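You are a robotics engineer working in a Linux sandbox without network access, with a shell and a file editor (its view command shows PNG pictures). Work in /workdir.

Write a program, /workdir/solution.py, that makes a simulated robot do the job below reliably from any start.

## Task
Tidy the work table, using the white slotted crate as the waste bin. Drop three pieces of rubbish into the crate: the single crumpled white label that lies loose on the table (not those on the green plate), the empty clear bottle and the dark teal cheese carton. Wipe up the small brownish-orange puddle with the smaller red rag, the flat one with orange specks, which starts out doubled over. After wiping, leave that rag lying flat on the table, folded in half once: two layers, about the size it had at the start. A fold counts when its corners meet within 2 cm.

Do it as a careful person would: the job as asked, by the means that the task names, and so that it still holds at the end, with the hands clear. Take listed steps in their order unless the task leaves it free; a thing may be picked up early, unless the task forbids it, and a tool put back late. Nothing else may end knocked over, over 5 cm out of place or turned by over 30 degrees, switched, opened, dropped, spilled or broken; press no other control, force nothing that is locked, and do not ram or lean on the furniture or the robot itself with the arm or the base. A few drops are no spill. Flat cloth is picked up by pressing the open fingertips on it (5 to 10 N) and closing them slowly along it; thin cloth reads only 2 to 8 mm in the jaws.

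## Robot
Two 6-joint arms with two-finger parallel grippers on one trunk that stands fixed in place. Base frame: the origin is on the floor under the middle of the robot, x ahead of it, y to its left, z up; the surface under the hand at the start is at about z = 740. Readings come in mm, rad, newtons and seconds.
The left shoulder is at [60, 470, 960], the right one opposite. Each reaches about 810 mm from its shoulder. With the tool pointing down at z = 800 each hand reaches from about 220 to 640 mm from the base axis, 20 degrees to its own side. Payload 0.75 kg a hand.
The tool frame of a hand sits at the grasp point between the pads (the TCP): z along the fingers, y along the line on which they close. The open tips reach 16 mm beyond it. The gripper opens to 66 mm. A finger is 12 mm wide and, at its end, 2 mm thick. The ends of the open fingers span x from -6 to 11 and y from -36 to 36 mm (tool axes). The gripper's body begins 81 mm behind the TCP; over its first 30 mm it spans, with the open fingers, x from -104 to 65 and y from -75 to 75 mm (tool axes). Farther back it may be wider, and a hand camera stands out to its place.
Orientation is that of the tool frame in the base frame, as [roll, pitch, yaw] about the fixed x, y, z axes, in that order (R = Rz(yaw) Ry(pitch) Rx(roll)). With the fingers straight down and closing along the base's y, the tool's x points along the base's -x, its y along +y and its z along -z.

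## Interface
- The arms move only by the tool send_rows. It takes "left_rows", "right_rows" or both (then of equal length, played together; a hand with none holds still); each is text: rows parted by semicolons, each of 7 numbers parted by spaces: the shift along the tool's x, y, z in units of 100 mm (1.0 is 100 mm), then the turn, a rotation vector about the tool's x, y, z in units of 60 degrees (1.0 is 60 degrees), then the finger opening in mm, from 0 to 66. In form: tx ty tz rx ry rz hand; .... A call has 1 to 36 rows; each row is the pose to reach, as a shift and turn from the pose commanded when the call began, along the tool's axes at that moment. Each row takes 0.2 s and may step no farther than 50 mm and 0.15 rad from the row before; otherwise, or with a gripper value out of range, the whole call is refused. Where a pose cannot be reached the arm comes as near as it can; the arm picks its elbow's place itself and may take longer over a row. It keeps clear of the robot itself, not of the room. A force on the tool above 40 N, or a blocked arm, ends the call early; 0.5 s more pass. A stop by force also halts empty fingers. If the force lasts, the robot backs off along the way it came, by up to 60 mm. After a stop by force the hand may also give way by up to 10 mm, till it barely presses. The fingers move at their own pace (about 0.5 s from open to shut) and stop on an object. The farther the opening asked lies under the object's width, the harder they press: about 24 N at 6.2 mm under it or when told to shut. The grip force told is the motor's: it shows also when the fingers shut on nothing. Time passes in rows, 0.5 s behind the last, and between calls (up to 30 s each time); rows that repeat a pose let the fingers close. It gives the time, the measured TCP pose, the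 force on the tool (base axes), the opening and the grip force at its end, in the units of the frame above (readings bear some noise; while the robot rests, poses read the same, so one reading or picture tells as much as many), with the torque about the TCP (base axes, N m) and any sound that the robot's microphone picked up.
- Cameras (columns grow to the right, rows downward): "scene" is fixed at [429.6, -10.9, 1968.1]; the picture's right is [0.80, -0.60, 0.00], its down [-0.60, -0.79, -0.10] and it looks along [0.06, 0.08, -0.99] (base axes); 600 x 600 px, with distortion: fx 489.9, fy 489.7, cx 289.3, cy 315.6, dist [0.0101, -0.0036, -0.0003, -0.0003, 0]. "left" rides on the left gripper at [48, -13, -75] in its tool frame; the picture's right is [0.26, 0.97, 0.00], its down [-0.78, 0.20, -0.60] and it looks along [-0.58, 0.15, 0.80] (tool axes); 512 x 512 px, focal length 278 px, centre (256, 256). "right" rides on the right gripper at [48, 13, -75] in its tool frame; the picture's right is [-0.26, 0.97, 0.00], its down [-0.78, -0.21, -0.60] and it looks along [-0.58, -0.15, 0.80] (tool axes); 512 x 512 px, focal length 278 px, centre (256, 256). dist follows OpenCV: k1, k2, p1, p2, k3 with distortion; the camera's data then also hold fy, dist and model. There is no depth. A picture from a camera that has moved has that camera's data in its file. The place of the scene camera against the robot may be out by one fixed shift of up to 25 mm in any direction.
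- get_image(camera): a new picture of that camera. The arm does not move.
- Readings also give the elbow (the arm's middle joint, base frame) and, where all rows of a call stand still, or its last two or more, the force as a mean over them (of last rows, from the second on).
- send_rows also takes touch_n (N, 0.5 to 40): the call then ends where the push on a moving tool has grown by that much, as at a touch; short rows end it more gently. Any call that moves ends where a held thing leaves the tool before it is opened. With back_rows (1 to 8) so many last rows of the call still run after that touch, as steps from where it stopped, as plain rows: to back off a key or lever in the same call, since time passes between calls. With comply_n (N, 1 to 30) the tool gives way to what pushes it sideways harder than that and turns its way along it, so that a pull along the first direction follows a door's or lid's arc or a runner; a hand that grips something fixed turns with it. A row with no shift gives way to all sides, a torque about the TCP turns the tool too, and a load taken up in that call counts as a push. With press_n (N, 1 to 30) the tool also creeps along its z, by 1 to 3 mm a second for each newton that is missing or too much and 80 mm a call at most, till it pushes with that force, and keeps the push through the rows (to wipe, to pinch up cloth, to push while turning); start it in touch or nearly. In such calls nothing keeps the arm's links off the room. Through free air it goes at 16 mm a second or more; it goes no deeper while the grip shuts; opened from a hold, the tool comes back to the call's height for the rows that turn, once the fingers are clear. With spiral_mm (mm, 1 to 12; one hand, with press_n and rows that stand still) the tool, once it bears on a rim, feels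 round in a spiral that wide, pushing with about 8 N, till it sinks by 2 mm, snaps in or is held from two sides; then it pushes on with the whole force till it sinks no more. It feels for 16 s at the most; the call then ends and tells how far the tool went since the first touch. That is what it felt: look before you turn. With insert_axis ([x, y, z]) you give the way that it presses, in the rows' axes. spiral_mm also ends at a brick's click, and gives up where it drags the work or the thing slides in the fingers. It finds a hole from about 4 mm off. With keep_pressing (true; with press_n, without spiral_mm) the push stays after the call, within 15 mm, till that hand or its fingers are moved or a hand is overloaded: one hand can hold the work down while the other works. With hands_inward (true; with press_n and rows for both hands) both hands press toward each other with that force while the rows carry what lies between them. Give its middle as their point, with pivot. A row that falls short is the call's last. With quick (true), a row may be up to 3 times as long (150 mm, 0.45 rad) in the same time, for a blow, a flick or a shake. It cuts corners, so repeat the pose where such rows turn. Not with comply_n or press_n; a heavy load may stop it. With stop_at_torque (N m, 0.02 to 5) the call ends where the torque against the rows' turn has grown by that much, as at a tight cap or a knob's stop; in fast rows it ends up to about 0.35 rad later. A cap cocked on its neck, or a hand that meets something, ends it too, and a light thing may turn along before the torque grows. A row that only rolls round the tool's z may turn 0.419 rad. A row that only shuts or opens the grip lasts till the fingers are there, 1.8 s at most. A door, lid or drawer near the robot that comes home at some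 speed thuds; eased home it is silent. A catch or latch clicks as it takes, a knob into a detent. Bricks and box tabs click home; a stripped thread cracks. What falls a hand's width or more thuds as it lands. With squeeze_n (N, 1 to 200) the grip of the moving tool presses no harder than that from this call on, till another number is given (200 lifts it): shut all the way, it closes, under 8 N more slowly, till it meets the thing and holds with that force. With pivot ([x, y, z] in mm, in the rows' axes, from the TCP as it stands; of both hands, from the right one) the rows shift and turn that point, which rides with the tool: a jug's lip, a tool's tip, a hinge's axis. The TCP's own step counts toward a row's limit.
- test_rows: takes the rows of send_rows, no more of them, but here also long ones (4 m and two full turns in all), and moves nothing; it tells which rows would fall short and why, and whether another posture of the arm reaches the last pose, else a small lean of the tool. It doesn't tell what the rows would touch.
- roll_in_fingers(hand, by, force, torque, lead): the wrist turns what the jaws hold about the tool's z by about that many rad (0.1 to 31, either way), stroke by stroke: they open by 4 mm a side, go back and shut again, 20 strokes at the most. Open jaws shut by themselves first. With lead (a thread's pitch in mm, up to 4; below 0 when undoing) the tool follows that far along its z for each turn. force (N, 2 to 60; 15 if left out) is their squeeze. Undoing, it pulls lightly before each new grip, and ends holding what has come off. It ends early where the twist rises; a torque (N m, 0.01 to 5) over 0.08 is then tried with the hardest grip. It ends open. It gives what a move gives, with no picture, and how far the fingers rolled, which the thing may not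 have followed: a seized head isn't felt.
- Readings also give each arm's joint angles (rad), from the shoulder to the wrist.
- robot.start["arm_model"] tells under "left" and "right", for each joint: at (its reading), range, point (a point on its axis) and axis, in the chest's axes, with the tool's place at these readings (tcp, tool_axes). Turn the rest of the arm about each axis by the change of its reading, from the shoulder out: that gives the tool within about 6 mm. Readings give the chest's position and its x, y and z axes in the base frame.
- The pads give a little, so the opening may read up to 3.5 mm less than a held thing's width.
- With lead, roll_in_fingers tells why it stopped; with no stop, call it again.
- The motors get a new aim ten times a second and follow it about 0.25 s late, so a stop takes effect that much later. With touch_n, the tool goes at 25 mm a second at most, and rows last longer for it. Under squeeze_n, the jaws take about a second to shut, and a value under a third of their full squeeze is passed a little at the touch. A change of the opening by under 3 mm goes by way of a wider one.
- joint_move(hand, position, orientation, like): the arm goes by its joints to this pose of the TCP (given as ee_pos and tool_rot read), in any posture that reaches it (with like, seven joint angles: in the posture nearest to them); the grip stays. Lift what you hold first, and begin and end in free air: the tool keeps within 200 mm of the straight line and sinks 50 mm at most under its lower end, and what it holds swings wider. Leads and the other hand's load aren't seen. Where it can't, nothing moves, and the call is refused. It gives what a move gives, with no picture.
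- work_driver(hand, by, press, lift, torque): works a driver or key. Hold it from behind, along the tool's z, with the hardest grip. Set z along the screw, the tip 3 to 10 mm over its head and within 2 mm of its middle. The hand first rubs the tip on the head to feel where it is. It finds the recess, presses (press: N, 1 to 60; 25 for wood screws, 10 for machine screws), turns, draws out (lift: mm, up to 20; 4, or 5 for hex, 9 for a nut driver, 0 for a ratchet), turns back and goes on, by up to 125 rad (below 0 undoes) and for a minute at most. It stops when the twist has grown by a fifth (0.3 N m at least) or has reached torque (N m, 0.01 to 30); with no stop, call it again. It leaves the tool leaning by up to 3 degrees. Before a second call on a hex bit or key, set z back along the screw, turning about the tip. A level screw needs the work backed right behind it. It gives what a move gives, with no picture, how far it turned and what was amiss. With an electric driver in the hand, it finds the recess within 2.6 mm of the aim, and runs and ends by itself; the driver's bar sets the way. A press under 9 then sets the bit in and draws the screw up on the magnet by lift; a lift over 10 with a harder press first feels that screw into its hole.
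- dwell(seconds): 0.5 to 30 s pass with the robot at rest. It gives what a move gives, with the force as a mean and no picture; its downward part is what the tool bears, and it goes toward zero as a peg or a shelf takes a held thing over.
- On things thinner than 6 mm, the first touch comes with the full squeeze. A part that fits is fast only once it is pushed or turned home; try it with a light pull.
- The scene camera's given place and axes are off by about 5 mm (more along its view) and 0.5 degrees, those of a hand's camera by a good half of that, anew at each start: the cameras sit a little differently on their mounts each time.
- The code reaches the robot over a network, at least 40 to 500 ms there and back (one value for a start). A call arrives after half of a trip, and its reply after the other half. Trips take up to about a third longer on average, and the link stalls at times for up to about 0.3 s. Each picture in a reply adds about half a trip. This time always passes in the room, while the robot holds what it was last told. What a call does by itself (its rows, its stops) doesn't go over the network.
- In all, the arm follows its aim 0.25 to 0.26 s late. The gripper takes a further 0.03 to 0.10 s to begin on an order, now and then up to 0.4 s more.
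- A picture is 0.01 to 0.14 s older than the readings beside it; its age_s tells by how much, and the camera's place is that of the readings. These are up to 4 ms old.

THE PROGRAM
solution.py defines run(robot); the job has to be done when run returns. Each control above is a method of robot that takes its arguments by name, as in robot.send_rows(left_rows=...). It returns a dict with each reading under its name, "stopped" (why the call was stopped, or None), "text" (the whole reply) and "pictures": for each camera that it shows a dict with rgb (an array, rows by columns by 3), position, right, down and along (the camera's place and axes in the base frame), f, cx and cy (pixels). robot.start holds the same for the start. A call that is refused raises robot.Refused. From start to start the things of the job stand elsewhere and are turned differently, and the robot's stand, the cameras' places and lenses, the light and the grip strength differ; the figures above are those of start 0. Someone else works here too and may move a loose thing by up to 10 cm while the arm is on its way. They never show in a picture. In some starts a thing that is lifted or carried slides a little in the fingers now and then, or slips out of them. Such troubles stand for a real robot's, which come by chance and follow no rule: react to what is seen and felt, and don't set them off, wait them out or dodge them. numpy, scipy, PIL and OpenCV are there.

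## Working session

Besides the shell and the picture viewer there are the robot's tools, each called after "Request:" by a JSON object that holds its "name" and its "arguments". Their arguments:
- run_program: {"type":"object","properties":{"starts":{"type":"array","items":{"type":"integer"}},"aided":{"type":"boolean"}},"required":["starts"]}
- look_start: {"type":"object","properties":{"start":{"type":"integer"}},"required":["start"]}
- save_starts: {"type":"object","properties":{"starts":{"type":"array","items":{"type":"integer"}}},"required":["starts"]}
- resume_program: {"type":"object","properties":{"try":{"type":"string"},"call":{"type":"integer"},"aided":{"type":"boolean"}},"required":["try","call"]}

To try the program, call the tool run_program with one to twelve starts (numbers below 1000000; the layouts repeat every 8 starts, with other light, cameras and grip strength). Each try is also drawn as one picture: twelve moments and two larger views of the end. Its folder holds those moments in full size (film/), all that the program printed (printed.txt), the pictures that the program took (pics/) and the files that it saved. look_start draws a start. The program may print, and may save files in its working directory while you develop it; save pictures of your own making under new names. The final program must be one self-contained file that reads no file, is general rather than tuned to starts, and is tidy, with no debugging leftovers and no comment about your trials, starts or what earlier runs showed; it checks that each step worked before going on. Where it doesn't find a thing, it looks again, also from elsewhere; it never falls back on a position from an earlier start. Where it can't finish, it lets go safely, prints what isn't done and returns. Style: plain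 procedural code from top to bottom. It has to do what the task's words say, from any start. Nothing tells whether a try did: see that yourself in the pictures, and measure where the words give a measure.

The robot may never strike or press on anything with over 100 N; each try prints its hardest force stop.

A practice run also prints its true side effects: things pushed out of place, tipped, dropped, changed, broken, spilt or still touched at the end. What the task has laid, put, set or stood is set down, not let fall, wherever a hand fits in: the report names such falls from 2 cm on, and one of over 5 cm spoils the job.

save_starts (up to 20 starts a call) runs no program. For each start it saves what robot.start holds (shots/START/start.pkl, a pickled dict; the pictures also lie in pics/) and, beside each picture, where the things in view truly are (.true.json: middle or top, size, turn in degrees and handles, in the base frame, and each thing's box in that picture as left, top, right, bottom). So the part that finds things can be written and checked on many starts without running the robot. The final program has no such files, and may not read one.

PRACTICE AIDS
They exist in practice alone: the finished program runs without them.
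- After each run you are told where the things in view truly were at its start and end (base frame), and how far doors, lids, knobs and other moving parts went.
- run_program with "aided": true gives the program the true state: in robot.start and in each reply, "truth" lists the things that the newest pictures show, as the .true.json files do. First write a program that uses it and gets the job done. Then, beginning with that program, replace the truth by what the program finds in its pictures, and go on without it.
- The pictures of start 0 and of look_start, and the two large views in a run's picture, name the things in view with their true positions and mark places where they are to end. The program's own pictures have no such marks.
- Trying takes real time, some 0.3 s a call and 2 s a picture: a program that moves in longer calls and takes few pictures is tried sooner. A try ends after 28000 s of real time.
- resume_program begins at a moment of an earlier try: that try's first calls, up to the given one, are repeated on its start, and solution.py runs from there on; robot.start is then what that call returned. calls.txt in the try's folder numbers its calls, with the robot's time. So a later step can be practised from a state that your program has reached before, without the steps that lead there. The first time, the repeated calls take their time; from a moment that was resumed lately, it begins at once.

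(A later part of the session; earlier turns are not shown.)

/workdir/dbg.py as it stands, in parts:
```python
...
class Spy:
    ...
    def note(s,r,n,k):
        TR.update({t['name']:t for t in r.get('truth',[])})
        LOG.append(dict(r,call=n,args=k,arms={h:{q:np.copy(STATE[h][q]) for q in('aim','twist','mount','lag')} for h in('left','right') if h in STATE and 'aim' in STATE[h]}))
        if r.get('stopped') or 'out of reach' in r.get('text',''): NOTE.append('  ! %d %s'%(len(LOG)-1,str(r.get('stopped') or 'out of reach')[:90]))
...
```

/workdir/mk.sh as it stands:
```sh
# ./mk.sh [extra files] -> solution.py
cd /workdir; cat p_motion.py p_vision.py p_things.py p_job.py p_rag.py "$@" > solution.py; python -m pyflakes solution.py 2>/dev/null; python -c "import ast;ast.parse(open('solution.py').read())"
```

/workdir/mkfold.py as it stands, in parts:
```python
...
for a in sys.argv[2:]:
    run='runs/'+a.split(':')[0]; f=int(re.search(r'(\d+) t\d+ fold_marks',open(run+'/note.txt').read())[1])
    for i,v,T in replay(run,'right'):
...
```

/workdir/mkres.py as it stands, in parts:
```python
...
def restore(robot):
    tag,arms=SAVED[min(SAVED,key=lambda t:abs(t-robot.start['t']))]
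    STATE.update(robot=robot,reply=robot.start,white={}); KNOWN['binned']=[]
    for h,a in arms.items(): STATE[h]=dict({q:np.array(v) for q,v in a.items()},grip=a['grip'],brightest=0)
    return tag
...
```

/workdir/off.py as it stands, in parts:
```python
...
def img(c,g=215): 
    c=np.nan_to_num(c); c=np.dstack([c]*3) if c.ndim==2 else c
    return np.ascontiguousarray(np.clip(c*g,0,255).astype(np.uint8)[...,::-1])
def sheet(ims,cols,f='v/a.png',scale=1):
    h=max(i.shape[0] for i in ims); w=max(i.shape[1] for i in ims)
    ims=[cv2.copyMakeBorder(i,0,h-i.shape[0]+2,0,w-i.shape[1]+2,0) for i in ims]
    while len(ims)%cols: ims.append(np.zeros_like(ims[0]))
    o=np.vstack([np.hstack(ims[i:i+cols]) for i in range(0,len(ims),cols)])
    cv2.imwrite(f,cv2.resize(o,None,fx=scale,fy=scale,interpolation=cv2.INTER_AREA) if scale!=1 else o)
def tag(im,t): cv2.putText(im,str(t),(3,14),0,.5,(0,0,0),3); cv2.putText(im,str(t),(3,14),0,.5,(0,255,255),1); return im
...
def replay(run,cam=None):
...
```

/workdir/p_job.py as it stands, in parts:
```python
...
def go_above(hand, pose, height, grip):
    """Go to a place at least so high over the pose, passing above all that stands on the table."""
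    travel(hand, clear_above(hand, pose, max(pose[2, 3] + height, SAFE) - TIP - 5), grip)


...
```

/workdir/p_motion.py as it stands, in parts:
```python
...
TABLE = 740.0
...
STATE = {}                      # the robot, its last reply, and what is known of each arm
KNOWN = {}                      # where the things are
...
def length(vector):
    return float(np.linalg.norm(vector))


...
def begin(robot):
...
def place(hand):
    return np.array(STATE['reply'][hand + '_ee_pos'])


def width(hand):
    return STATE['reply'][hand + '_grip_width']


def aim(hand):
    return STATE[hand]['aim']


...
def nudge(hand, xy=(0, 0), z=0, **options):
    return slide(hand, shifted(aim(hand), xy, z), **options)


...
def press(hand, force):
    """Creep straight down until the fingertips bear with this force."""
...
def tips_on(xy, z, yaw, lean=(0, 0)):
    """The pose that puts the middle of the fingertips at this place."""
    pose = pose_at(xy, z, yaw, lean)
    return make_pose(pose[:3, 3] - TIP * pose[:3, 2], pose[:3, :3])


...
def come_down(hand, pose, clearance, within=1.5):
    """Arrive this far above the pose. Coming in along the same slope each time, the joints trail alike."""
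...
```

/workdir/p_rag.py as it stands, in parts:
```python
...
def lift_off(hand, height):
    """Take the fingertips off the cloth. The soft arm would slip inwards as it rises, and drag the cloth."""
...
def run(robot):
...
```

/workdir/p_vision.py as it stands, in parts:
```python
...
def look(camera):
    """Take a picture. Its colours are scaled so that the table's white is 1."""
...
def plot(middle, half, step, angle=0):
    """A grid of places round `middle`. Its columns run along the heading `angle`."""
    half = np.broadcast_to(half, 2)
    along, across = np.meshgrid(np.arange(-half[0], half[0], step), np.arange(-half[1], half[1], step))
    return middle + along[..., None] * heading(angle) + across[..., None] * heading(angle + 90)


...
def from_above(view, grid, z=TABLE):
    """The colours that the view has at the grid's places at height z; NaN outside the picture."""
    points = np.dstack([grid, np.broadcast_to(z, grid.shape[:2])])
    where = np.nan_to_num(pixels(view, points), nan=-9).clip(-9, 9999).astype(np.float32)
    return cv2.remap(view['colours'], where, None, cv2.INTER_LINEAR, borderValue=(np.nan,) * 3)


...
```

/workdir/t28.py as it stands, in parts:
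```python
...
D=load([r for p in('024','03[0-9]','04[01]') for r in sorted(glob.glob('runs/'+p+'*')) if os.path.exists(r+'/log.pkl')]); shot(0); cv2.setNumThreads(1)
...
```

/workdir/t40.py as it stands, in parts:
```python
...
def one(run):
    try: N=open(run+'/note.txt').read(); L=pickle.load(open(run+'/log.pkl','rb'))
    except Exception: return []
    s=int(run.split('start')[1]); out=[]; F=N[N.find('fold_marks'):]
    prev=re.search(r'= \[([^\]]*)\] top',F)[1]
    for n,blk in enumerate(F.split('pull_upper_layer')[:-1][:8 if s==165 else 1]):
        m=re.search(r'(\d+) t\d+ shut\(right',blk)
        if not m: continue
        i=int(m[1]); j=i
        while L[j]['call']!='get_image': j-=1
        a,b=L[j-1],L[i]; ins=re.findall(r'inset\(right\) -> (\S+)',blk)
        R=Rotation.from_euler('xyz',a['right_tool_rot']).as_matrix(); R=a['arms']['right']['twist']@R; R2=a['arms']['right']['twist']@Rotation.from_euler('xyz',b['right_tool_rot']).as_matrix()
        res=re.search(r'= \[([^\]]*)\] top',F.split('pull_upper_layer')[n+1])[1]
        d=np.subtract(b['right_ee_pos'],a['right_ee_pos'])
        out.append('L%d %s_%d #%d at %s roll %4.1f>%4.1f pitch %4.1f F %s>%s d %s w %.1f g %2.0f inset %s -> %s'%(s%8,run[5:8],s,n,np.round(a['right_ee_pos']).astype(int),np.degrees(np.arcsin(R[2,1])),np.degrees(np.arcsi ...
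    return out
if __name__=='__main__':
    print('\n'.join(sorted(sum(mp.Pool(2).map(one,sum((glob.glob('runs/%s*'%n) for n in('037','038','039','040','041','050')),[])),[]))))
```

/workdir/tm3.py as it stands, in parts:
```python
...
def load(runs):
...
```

View /workdir/v/a.png

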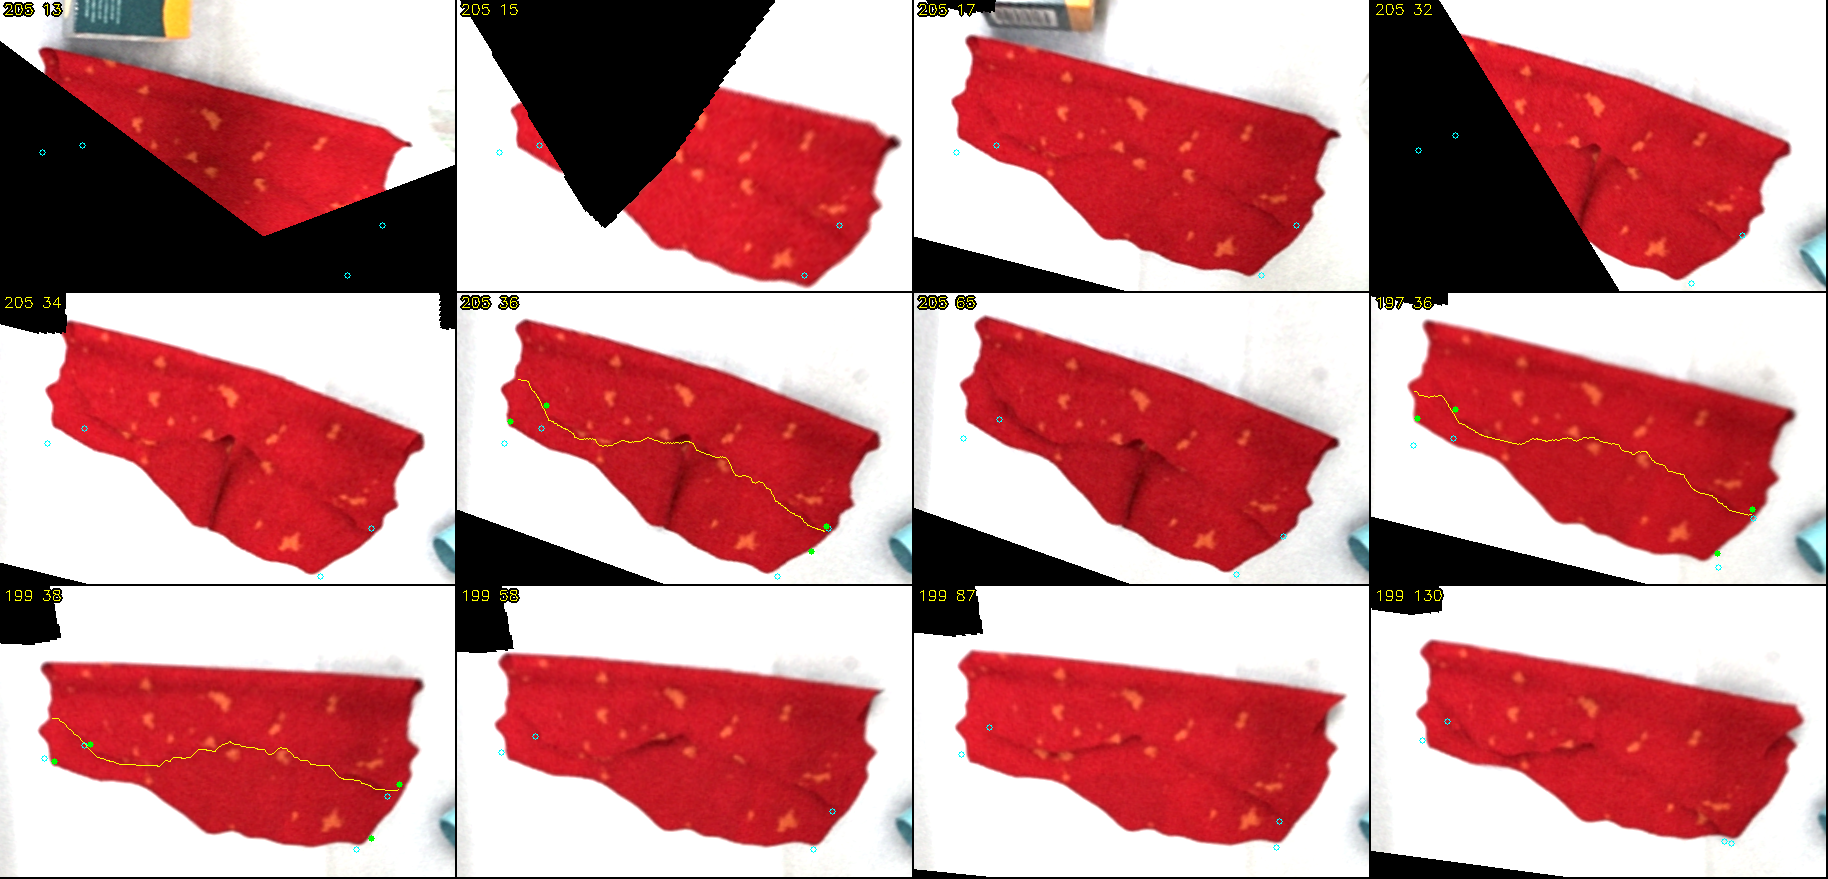

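```bash
cd /workdir && cat > x_gr.py <<'E'


def _run(robot):
    begin(robot); hand='right'; out={}
    for k in range(14):
        for name,seq in(('ramp',np.linspace(20,0,9)[1:]),('jump',np.r_[np.linspace(20,6,7)[1:],0])):
            nudge(hand,grip=20,rows=1,hold=2)
            r=robot.send_rows(right_rows=';'.join('0 %f 0 0 0 0 %f'%(.01*i*(-1)**k,g) for i,g in enumerate(list(seq)+[0]*3)))
            STATE[hand]['grip']=0
            out.setdefault(name,[]).append('%.1f/%d'%(r['right_grip_width'],r['right_grip_force']))
    for n,v in out.items(): print(n,*v)
E
./mk.sh dbg.py x_gr.py; python - <<'E'
from off import *
L=pickle.load(open('runs/056_start205/log.pkl','rb'))
for i in range(16,34):
    r=L[i]; t=[t for t in r.get('truth',[]) if t['name']=='small rag']
    print(i,r.get('right_ee_pos'),r.get('right_grip_width'),r.get('right_contact_force'),r.get('stopped'),'press_n' in r['args'],np.array(t[0]['own_corners'])[:,:2].ravel() if t else '')
E
```

```text
16 [373.2, -20.4, 962.8] 66.0 [-13.7, -20.7, -6.5] None False [278. -24. 300. -20. 465. -64. 446. -92.]
17 None None None None False [278. -24. 300. -20. 465. -64. 446. -92.]
18 [375.6, -53.4, 942.0] 24.5 [15.5, 20.2, 2.5] None False [278. -24. 300. -20. 465. -64. 446. -92.]
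19 [362.2, -59.1, 830.3] 24.5 [2.5, 2.9, 5.1] None False [278. -24. 300. -20. 465. -64. 446. -92.]
20 [372.1, -54.6, 784.5] 24.5 [-10.8, -11.8, 3.6] None False [278. -24. 300. -20. 465. -64. 446. -92.]
21 None None None None False [278. -24. 300. -20. 465. -64. 446. -92.]
22 [363.0, -67.0, 798.1] 24.5 [10.1, 15.8, -6.1] None False [278. -24. 300. -20. 465. -64. 446. -92.]
23 [378.0, -60.8, 773.0] 24.5 [-10.6, -11.8, 4.9] None False [278. -24. 300. -20. 465. -64. 446. -92.]
24 [382.6, -56.0, 758.1] 28.2 [-4.5, -5.5, 10.2] None True [279. -22. 300. -16. 462. -62. 440. -89.]
25 [383.3, -56.6, 758.1] 26.2 [-2.8, -3.1, 10.9] None True [280. -25. 301. -18. 463. -62. 439. -89.]
26 None None None None False [280. -25. 301. -18. 463. -62. 439. -89.]
27 [330.9, -257.1, 758.1] 24.1 [8.6, 13.3, 11.5] None True [ 230. -219.  250. -212.  412. -264.  385. -291.]
28 [332.4, -255.6, 757.9] 23.5 [-9.9, -11.3, 17.2] None False [ 231. -221.  250. -214.  412. -263.  385. -290.]
29 [325.3, -258.8, 789.2] 23.5 [-0.2, -1.7, -10.2] None False [ 230. -221.  250. -213.  408. -268.  380. -294.]
30 [329.2, -255.9, 958.6] 23.5 [-0.9, 0.6, -8.1] None False [ 230. -221.  250. -213.  408. -268.  380. -294.]
31 [350.7, -167.9, 964.6] 66.0 [-10.1, -10.4, -3.9] None False [ 230. -221.  250. -213.  408. -268.  380. -294.]
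32 None None None None False [ 230. -221.  250. -213.  408. -268.  380. -294.]
33 [319.3, -229.6, 963.2] 66.0 [10.1, 10.0, 2.3] None False [ 230. -221.  250. -213.  408. -268.  380. -294.]
```

Request:
{"name": "run_program", "arguments": {"starts": [207], "aided": true}}

```text
start 207: the program ran to its end; ended at 127 s after 56 calls; force stops 0; side effects: none; picture: runs/057_start207/film.png
truly, at the start (base frame, mm): crumpled label middle [360.0, 200.0, 742.0], its own corners [[342.0, 220.0, 740.0], [338.0, 183.0, 742.0], [378.0, 180.0, 742.0], [382.0, 216.0, 740.0]], 100% lying open; slotted crate middle [760.0, 337.0, 812.0], turned -150.0 degrees; empty bottle middle [445.0, 132.0, 817.0], turned 116.0 degrees; cheese carton middle [320.0, 100.0, 757.0], turned -90.0 degrees; small rag middle [380.0, -20.0, 742.0], its own corners [[278.0, -24.0, 740.0], [300.0, -20.0, 743.0], [465.0, -64.0, 744.0], [446.0, -92.0, 740.0]], 69% lying open; white work table top [587.0, -84.0, 740.0], turned -90.0 degrees; bottle cap middle [445.0, 132.0, 888.0], turned 116.0 degrees; paper label middle [526.0, -175.0, 750.0], its own corners [[505.0, -192.0, 756.0], [510.0, -153.0, 756.0], [548.0, -157.0, 746.0], [543.0, -197.0, 745.0]], 100% lying open; paper label middle [542.0, -142.0, 751.0], its own corners [[557.0, -165.0, 745.0], [565.0, -126.0, 748.0], [528.0, -120.0, 762.0], [518.0, -157.0, 753.0]], 100% lying open; paper label middle [540.0, -152.0, 751.0], its own corners [[516.0, -141.0, 761.0], [552.0, -126.0, 752.0], [566.0, -163.0, 746.0], [528.0, -177.0, 749.0]], 100% lying open; glue cap middle [461.0, -271.0, 753.0], turned -57.0 degrees; paper label middle [537.0, -206.0, 748.0], its own corners [[516.0, -188.0, 753.0], [520.0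, -228.0, 753.0], [559.0, -224.0, 746.0], [554.0, -184.0, 743.0]], 100% lying open; paper label middle [581.0, -115.0, 750.0], its own corners [[608.0, -107.0, 750.0], [573.0, -89.0, 759.0], [554.0, -123.0, 751.0], [589.0, -141.0, 743.0]], 100% lying open; paper label middle [565.0, -163.0, 745.0], its own corners [[575.0, -189.0, 744.0], [591.0, -152.0, 744.0], [554.0, -137.0, 749.0], [539.0, -174.0, 748.0]], 100% lying open; paper label middle [554.0, -193.0, 745.0], its own corners [[566.0, -219.0, 744.0], [529.0, -205.0, 750.0], [543.0, -168.0, 746.0], [580.0, -182.0, 743.0]], 100% lying open; paper label middle [545.0, -219.0, 748.0], its own corners [[521.0, -204.0, 751.0], [531.0, -243.0, 753.0], [569.0, -233.0, 746.0], [559.0, -194.0, 745.0]], 100% lying open
truly, at the end (base frame, mm): crumpled label middle [360.0, 200.0, 742.0], its own corners [[342.0, 220.0, 740.0], [338.0, 183.0, 742.0], [378.0, 180.0, 742.0], [382.0, 216.0, 740.0]], 100% lying open; slotted crate middle [760.0, 337.0, 812.0], turned -150.0 degrees; empty bottle middle [445.0, 132.0, 817.0], turned 116.0 degrees; cheese carton middle [320.0, 100.0, 757.0], turned -90.0 degrees; small rag middle [380.0, -20.0, 742.0], its own corners [[278.0, -24.0, 740.0], [300.0, -20.0, 743.0], [465.0, -64.0, 744.0], [446.0, -92.0, 740.0]], 69% lying open; white work table top [587.0, -84.0, 740.0], turned -90.0 degrees; bottle cap middle [445.0, 132.0, 888.0], turned 116.0 degrees; paper label middle [526.0, -175.0, 750.0], its own corners [[505.0, -192.0, 756.0], [510.0, -153.0, 756.0], [548.0, -157.0, 746.0], [543.0, -197.0, 745.0]], 100% lying open; paper label middle [542.0, -142.0, 751.0], its own corners [[557.0, -165.0, 745.0], [565.0, -126.0, 748.0], [528.0, -120.0, 762.0], [518.0, -157.0,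 753.0]], 100% lying open; paper label middle [540.0, -152.0, 751.0], its own corners [[516.0, -141.0, 761.0], [552.0, -126.0, 752.0], [566.0, -163.0, 746.0], [528.0, -177.0, 749.0]], 100% lying open; glue cap middle [461.0, -271.0, 753.0], turned -57.0 degrees; paper label middle [537.0, -206.0, 748.0], its own corners [[516.0, -188.0, 753.0], [520.0, -228.0, 753.0], [559.0, -224.0, 746.0], [554.0, -184.0, 743.0]], 100% lying open; paper label middle [581.0, -115.0, 750.0], its own corners [[608.0, -107.0, 750.0], [573.0, -89.0, 759.0], [554.0, -123.0, 751.0], [589.0, -141.0, 743.0]], 100% lying open; paper label middle [565.0, -163.0, 745.0], its own corners [[575.0, -189.0, 744.0], [591.0, -152.0, 744.0], [554.0, -137.0, 749.0], [539.0, -174.0, 748.0]], 100% lying open; paper label middle [554.0, -193.0, 745.0], its own corners [[566.0, -219.0, 744.0], [529.0, -205.0, 750.0], [543.0, -168.0, 746.0], [580.0, -182.0, 743.0]], 100% lying open; paper label middle [545.0, -219.0, 748.0], its own corners [[521.0, -204.0, 751.0], [531.0, -243.0, 753.0], [569.0, -233.0, 746.0], [559.0, -194.0, 745.0]], 100% lying open
ramp 0.0/21 0.0/23 0.0/23 0.0/23 0.0/23 0.0/23 0.0/23 0.0/21 0.0/22 0.0/22 0.0/23 0.0/21 0.0/23 0.0/23
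jump 0.0/22 0.0/22 0.0/23 0.0/23 0.0/23 0.0/23 0.0/23 0.0/22 0.0/23 0.0/21 0.0/22 0.0/23 0.0/22 0.0/21
TRUE [ 21.  -8.  13. -31.] = [23. 34.] top 751 open 0.69 calls 57 cpu 0
```

```bash
cd /workdir && cat > t41.py <<'E'
from off import *
import re,multiprocessing as mp
def one(run):
    try: N=open(run+'/note.txt').read(); L=pickle.load(open(run+'/log.pkl','rb'))
    except Exception: return ''
    i=int(re.search(r'(\d+) t\d+ land\(right\) -> True',N)[1]); j=i-1
    while 'press_n' in L[j]['args']: j-=1
    C=lambda k:np.array([t for t in L[k]['truth'] if t['name']=='small rag'][0]['own_corners'])[:,:2]
    f=int(re.search(r'(\d+) t\d+ fold_marks',N)[1]); D=lambda c:length(c[0]-c[3])
    return 'L%d %s z%.0f slide %s w %s lower edge %.0f>%.0f>%.0f'%(int(run.split('start')[1])%8,run[5:].replace('start',''),L[j]['right_ee_pos'][2],np.subtract(L[i-1]['right_ee_pos'],L[j]['right_ee_pos'])[:2].round(),[L[k]['right_grip_width'] for k in (j,j+1,i-1)],D(C(j)),D(C(i-1)),D(C(f)))
if __name__=='__main__':
    R=sorted(mp.Pool(2).map(one,sum((glob.glob('runs/%s*'%n) for n in('039','040','041','050','056')),[])))
    print('\n'.join(R))
E
python t41.py; python - <<'E'
from off import *
ims=[]
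for run,idx in(('runs/056_start205',(21,26)),):
    for i,v,T in replay(run,'right'):
        if i in idx: ims.append(tag(img(from_above(dict(v,colours=v['whole']),plot(np.array([380,-50]),(70,55),.3),743),330)[::-1].copy(),i))
        if i>26: break
sheet(ims,2)
E
```

```text
L0 040_160 z776 slide [3. 3.] w [24.4, 24.4, 24.4] lower edge 181>180>180
L0 041_168 z773 slide [3. 3.] w [24.4, 24.4, 24.4] lower edge 181>181>179
L0 050_184 z774 slide [3. 3.] w [23.9, 23.9, 23.9] lower edge 181>181>179
L1 039_129 z774 slide [3. 4.] w [24.2, 24.2, 24.2] lower edge 181>181>179
L1 040_161 z774 slide [2. 3.] w [24.0, 24.0, 24.0] lower edge 181>181>181
L1 041_169 z774 slide [3. 4.] w [24.3, 24.3, 24.3] lower edge 181>181>179
L2 040_162 z775 slide [3. 4.] w [24.3, 24.3, 24.3] lower edge 181>181>177
L2 041_170 z775 slide [2. 4.] w [23.9, 24.2, 24.2] lower edge 181>181>180
L2 056_194 z774 slide [3. 3.] w [24.4, 24.3, 24.3] lower edge 181>181>180
L3 040_163 z775 slide [3. 4.] w [24.5, 23.6, 23.6] lower edge 181>180>177
L3 041_171 z774 slide [3. 3.] w [24.1, 24.1, 24.1] lower edge 181>181>179
L4 039_132 z772 slide [2. 3.] w [23.7, 24.0, 24.0] lower edge 181>180>181
L4 039_140 z770 slide [2. 4.] w [24.1, 24.1, 24.1] lower edge 181>179>180
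L4 039_148 z773 slide [2. 4.] w [23.7, 23.8, 23.8] lower edge 181>181>181
L4 039_156 z772 slide [3. 4.] w [24.1, 24.1, 24.1] lower edge 181>180>181
L4 040_164 z773 slide [2. 4.] w [24.0, 24.0, 24.2] lower edge 181>182>180
L4 041_172 z772 slide [3. 4.] w [23.9, 24.1, 24.1] lower edge 181>181>181
L4 050_188 z772 slide [3. 4.] w [24.4, 23.8, 23.8] lower edge 181>181>180
L4 056_196 z772 slide [3. 4.] w [24.2, 24.5, 24.5] lower edge 181>181>180
L4 056_204 z773 slide [4. 6.] w [24.4, 24.4, 23.7] lower edge 182>179>179
L5 040_165 z774 slide [3. 2.] w [23.7, 23.7, 23.7] lower edge 181>181>180
L5 041_173 z775 slide [3. 3.] w [24.3, 24.1, 24.1] lower edge 181>181>179
L5 050_189 z774 slide [3. 3.] w [24.0, 24.0, 24.0] lower edge 181>181>179
L5 056_197 z774 slide [2. 3.] w [24.2, 24.2, 24.2] lower edge 181>180>181
L5 056_205 z773 slide [5. 4.] w [24.5, 28.2, 26.2] lower edge 181>171>167
L6 039_134 z775 slide [2. 3.] w [23.7, 23.8, 23.9] lower edge 181>180>179
L6 040_166 z774 slide [2. 4.] w [24.0, 24.0, 24.0] lower edge 181>181>180
L6 050_190 z774 slide [3. 3.] w [24.1, 24.1, 24.1] lower edge 181>180>180
L7 039_127 z774 slide [3. 3.] w [23.9, 23.9, 23.9] lower edge 181>182>177
L7 040_167 z773 slide [2. 3.] w [23.8, 23.8, 23.8] lower edge 181>181>180
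L7 040_175 z773 slide [3. 3.] w [24.4, 24.4, 24.4] lower edge 181>181>179
L7 040_183 z774 slide [3. 3.] w [24.1, 24.1, 24.1] lower edge 181>180>180
L7 056_199 z775 slide [2. 3.] w [23.8, 23.8, 23.8] lower edge 181>181>179
```

View /workdir/v/a.png

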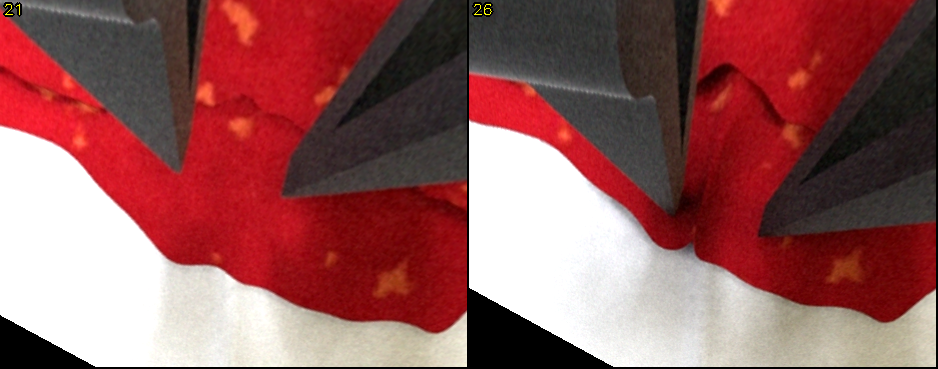

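```bash
cd /workdir && cat > x_gr.py <<'E'


def _run(robot):
    begin(robot); hand='right'; out={}
    pose=tips_on([300,-160],TABLE,0); go_above(hand,pose,65,20); come_down(hand,pose,18,4); press(hand,3)
    def send(seq):
        R=aim(hand)[:3,:3]
        r=STATE['reply']=robot.send_rows(right_rows=';'.join('0 %f 0 0 0 0 %f'%(.004*i*(-1)**n,g) for i,g in enumerate(seq)),press_n=3)
        return '%.1f/%d'%(r['right_grip_width'],r['right_grip_force'])
    n=0
    for k in range(14):
        for name,seq in(('ramp',np.linspace(20,0,9)[1:]),('jump',np.r_[np.linspace(20,5,8)[1:],0])):
            send([20,20]); t=send(list(seq)+[0]*3); n+=1
            if STATE['reply']['right_grip_force']<4: t+='>'+send([0,0,0])
            if STATE['reply']['right_grip_force']<4: t+='>'+send([5,0,0,0])
            out.setdefault(name,[]).append(t)
    for n,v in out.items(): print(n,*v)
E
./mk.sh dbg.py x_gr.py; python - <<'E'
import pickle
L=pickle.load(open('runs/056_start205/log.pkl','rb'))
print([(L[i]['t'],L[i]['right_grip_width'],L[i]['right_grip_force']) for i in (22,23,24,25,27)])
E
```

```text
[(33.6, 24.5, 0.1), (35.0, 24.5, 0.0), (37.6, 28.2, 0.5), (40.3, 26.2, 0.0), (45.5, 24.1, 0.0)]
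```

Request:
{"name": "run_program", "arguments": {"starts": [215]}}

```text
start 215: the program ran to its end; ended at 149 s after 64 calls; force stops 1, the hardest at 40 N; side effects: none; picture: runs/058_start215/film.png
truly, at the start (base frame, mm): crumpled label middle [360.0, 200.0, 742.0], its own corners [[342.0, 220.0, 740.0], [338.0, 184.0, 742.0], [378.0, 180.0, 742.0], [382.0, 216.0, 740.0]], 100% lying open; slotted crate middle [760.0, 337.0, 812.0], turned -150.0 degrees; empty bottle middle [445.0, 132.0, 817.0], turned 116.0 degrees; cheese carton middle [320.0, 100.0, 757.0], turned -90.0 degrees; small rag middle [380.0, -20.0, 742.0], its own corners [[278.0, -24.0, 740.0], [300.0, -20.0, 743.0], [465.0, -64.0, 744.0], [446.0, -92.0, 740.0]], 69% lying open; white work table top [588.0, -83.0, 740.0], turned -90.0 degrees; bottle cap middle [445.0, 132.0, 888.0], turned 116.0 degrees; paper label middle [542.0, -141.0, 751.0], its own corners [[557.0, -165.0, 745.0], [565.0, -126.0, 748.0], [528.0, -119.0, 762.0], [518.0, -157.0, 753.0]], 100% lying open; paper label middle [526.0, -175.0, 750.0], its own corners [[505.0, -192.0, 756.0], [510.0, -152.0, 756.0], [548.0, -157.0, 746.0], [543.0, -197.0, 745.0]], 100% lying open; paper label middle [540.0, -151.0, 751.0], its own corners [[516.0, -141.0, 761.0], [552.0, -126.0, 752.0], [566.0, -162.0, 746.0], [528.0, -177.0, 749.0]], 100% lying open; glue cap middle [461.0, -271.0, 753.0], turned -56.0 degrees; paper label middle [537.0, -206.0, 748.0], its own corners [[516.0, -188.0, 753.0], [520.0, -228.0, 753.0], [559.0, -223.0, 746.0], [554.0, -184.0, 743.0]], 100% lying open; paper label middle [581.0, -115.0, 750.0], its own corners [[608.0, -107.0, 750.0], [573.0, -89.0,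 759.0], [554.0, -123.0, 751.0], [589.0, -141.0, 743.0]], 100% lying open; bottle cap middle [690.0, -64.0, 888.0], turned -94.0 degrees; paper label middle [565.0, -163.0, 745.0], its own corners [[575.0, -189.0, 744.0], [591.0, -152.0, 744.0], [554.0, -137.0, 749.0], [539.0, -174.0, 748.0]], 100% lying open; paper label middle [585.0, -125.0, 749.0], its own corners [[605.0, -106.0, 751.0], [604.0, -145.0, 744.0], [564.0, -144.0, 746.0], [566.0, -105.0, 754.0]], 100% lying open
truly, at the end (base frame, mm): crumpled label middle [360.0, 200.0, 742.0], its own corners [[342.0, 220.0, 740.0], [338.0, 184.0, 742.0], [378.0, 180.0, 742.0], [382.0, 216.0, 740.0]], 100% lying open; slotted crate middle [760.0, 337.0, 812.0], turned -150.0 degrees; empty bottle middle [445.0, 132.0, 817.0], turned 116.0 degrees; cheese carton middle [320.0, 100.0, 757.0], turned -90.0 degrees; small rag middle [380.0, -20.0, 742.0], its own corners [[278.0, -24.0, 740.0], [300.0, -20.0, 743.0], [465.0, -64.0, 744.0], [446.0, -92.0, 740.0]], 69% lying open; white work table top [588.0, -83.0, 740.0], turned -90.0 degrees; glue cap middle [461.0, -271.0, 753.0], turned -56.0 degrees; paper label middle [526.0, -175.0, 750.0], its own corners [[505.0, -192.0, 756.0], [510.0, -152.0, 756.0], [548.0, -157.0, 746.0], [543.0, -197.0, 745.0]], 100% lying open; bottle cap middle [445.0, 132.0, 888.0], turned 116.0 degrees; paper label middle [537.0, -206.0, 748.0], its own corners [[516.0, -188.0, 753.0], [520.0, -228.0, 753.0], [559.0, -223.0, 746.0], [554.0, -184.0, 743.0]], 100% lying open; paper label middle [540.0, -151.0, 751.0], its own corners [[516.0, -141.0, 761.0], [552.0, -126.0, 752.0], [566.0, -162.0, 746.0], [528.0, -177.0, 749.0]], 100% lying open; paper label middle [542.0, -141.0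, 751.0], its own corners [[557.0, -165.0, 745.0], [565.0, -126.0, 748.0], [528.0, -119.0, 762.0], [518.0, -157.0, 753.0]], 100% lying open; paper label middle [545.0, -218.0, 748.0], its own corners [[521.0, -204.0, 751.0], [531.0, -242.0, 753.0], [569.0, -233.0, 746.0], [559.0, -194.0, 745.0]], 100% lying open; paper label middle [554.0, -193.0, 745.0], its own corners [[566.0, -219.0, 744.0], [529.0, -205.0, 750.0], [543.0, -167.0, 746.0], [580.0, -182.0, 743.0]], 100% lying open; paper label middle [553.0, -232.0, 749.0], its own corners [[565.0, -207.0, 746.0], [528.0, -219.0, 752.0], [542.0, -256.0, 757.0], [578.0, -244.0, 746.0]], 100% lying open; paper label middle [565.0, -163.0, 745.0], its own corners [[575.0, -189.0, 744.0], [591.0, -152.0, 744.0], [554.0, -137.0, 749.0], [539.0, -174.0, 748.0]], 100% lying open
ramp 0.0/18 0.0/19 0.0/19 0.0/18 0.0/0>0.2/0>0.0/18 0.0/18 0.0/19 0.0/18 0.0/18 0.0/18 0.0/18 0.0/18 0.0/18 0.0/18
jump 0.0/18 0.0/18 0.0/17 0.0/18 0.0/18 0.0/19 0.0/18 0.0/16 0.0/18 0.0/18 0.0/19 0.0/19 0.0/18 0.0/16
 calls 65 cpu 0
```

```bash
cd /workdir && cat > t42.py <<'E'
from off import *
import multiprocessing as mp
def one(run):
    try: L=[r for r in pickle.load(open(run+'/log.pkl','rb')) if 'right_ee_pos' in r]
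    except Exception: return []
    out=[]
    for h in('left','right'):
      for a,b in zip(L[1:],L[2:]):
        if h+'_rows' in a['args'] and h+'_rows' in b['args']:
            A,B=(np.array([x.split() for x in r['args'][h+'_rows'].split(';')],float) for r in(a,b))
            if np.ptp(B[:,6])==0 and A[-1,6]==B[0,6] and 10<B[0,6]<40:
                out.append((h=='left','press_n' in b['args'],np.abs(B[:,:6]).max()==0,B[0,6],a[h+'_grip_width']-B[0,6],b[h+'_grip_width']-B[0,6],b['t']-a['t'],len(B)))
    return out
if __name__=='__main__':
    R=np.array(sum(mp.Pool(2).map(one,sum((glob.glob('runs/%s*'%n) for n in('037','038','039','040','041','050','051','056')),[])),[]))
    for name,m in(('press still',(R[:,1]==1)&(R[:,2]==1)),('press moving',(R[:,1]==1)&(R[:,2]==0)),('plain',R[:,1]==0)):
        print(name,m.sum())
        for o in np.unique(R[m,4].round(1)):
            k=m&(abs(R[:,4]-o)<.04); d=R[k,5]-R[k,4]
            if abs(o)>.25: print('  before %+.1f n %3d changed %3d'%(o,k.sum(),(abs(d)>.25).sum()),R[k,5][abs(d)>.25][:10].round(1))
E
python t42.py
```

```text
press still 767
  before -1.1 n   1 changed   0 []
  before -1.0 n   4 changed   1 [-0.6]
  before -0.9 n   1 changed   0 []
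  before -0.8 n  19 changed   2 [-0.5 -1.1]
  before -0.7 n   2 changed   1 [-0.4]
  before -0.6 n  24 changed   1 [-1.]
  before -0.5 n  37 changed  11 [-0.9 -0.9 -0.8 -0.8 -0.8 -0.8 -0.8 -1.  -1.1 -0.8]
  before -0.4 n  68 changed  13 [-0.7 -0.7 -0.8 -0.8 -0.8 -0.8 -0.8 -0.8 -0.8 -0.8]
  before -0.3 n  50 changed  17 [-0.6 -0.8 -0.6 -0.6 -0.6 -0.6 -1.  -0.8 -0.8 -0.8]
  before +0.3 n  32 changed   9 [-0.1  0.   0.   0.   0.  -0.1 -0.1 -0.1 -0.1]
  before +0.4 n  36 changed  13 [-0.4  0.1  0.1  0.1  0.1  0.1  0.1 -0.1  0.   0. ]
  before +0.5 n  16 changed   8 [ 0.2 -0.4  0.2  0.2  0.2  0.2  0.2  4.2]
  before +0.6 n   1 changed   1 [-0.5]
  before +2.3 n   1 changed   1 [0.2]
  before +4.2 n   1 changed   1 [2.2]
press moving 53
  before -0.5 n   1 changed   0 []
  before -0.4 n   5 changed   0 []
  before -0.3 n   2 changed   1 [-0.6]
  before +0.3 n   7 changed   3 [0. 0. 0.]
  before +0.4 n   4 changed   1 [0.1]
  before +0.5 n   2 changed   2 [-0.5  0.2]
  before +2.2 n   1 changed   1 [0.1]
plain 2353
  before -1.3 n   4 changed   4 [-0.4 -0.4 -0.6 -0.2]
  before -1.1 n   3 changed   3 [-0.5 -0.4 -0.4]
  before -1.0 n   3 changed   2 [-0.3 -0.5]
  before -0.9 n   3 changed   3 [-0.2 -0.6  0.1]
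  before -0.8 n  20 changed  14 [-0.5 -0.5 -0.5 -0.5 -0.3 -0.3 -0.3 -0.5 -0.2  0.1]
  before -0.7 n   5 changed   2 [-0.1 -0.3]
  before -0.6 n  47 changed  18 [-0.2  0.   0.1 -0.2 -0.3 -0.3 -0.3 -0.3 -0.3 -0.1]
  before -0.5 n 104 changed   9 [-0.8 -0.8 -0.2 -0.2 -1.  -0.2 -0.2 -0.1  0.4]
  before -0.4 n 178 changed  14 [ 0.4  0.   0.  -0.1 -1.3  0.1  0.3  0.3 -0.1 -0.1]
  before -0.3 n 153 changed   9 [0.  0.2 0.4 0.  0.1 0.1 0.1 0.1 0.4]
  before +0.3 n 132 changed   3 [-0.1 -0.4  0. ]
  before +0.4 n 182 changed   6 [-0.1 -0.4  0.1 -0.1 -0.7 -0.5]
  before +0.5 n  74 changed   3 [-0.2 -0.1  0. ]
  before +0.6 n  10 changed   3 [-0.3  0.1 -0.2]
  before +0.8 n   1 changed   1 [0.1]
  before +4.9 n   1 changed   1 [-0.5]
```

```bash
cd /workdir && cat > x_cl.py <<'E'


def _run(robot):
    restore(robot); hand='right'; KNOWN['not done']={}
    def say(t): print(t,place(hand),width(hand),STATE['reply']['right_grip_force']); look(hand)
    say('start')
    nudge(hand,grip=0,rows=3,press_n=3); say('again')
    if STATE['reply']['right_grip_force']<4:
        STATE[hand]['grip']=0; nudge(hand,grip=0,rows=3); say('plain')
    if STATE['reply']['right_grip_force']<4:
        nudge(hand,grip=5,rows=1,press_n=3); nudge(hand,grip=0,rows=1,hold=2,press_n=3); say('wider')
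    lift_off(hand,5); say('lifted')
E
python mkres.py x_cl.py 056_start199:51
```

```text
(no output)
```

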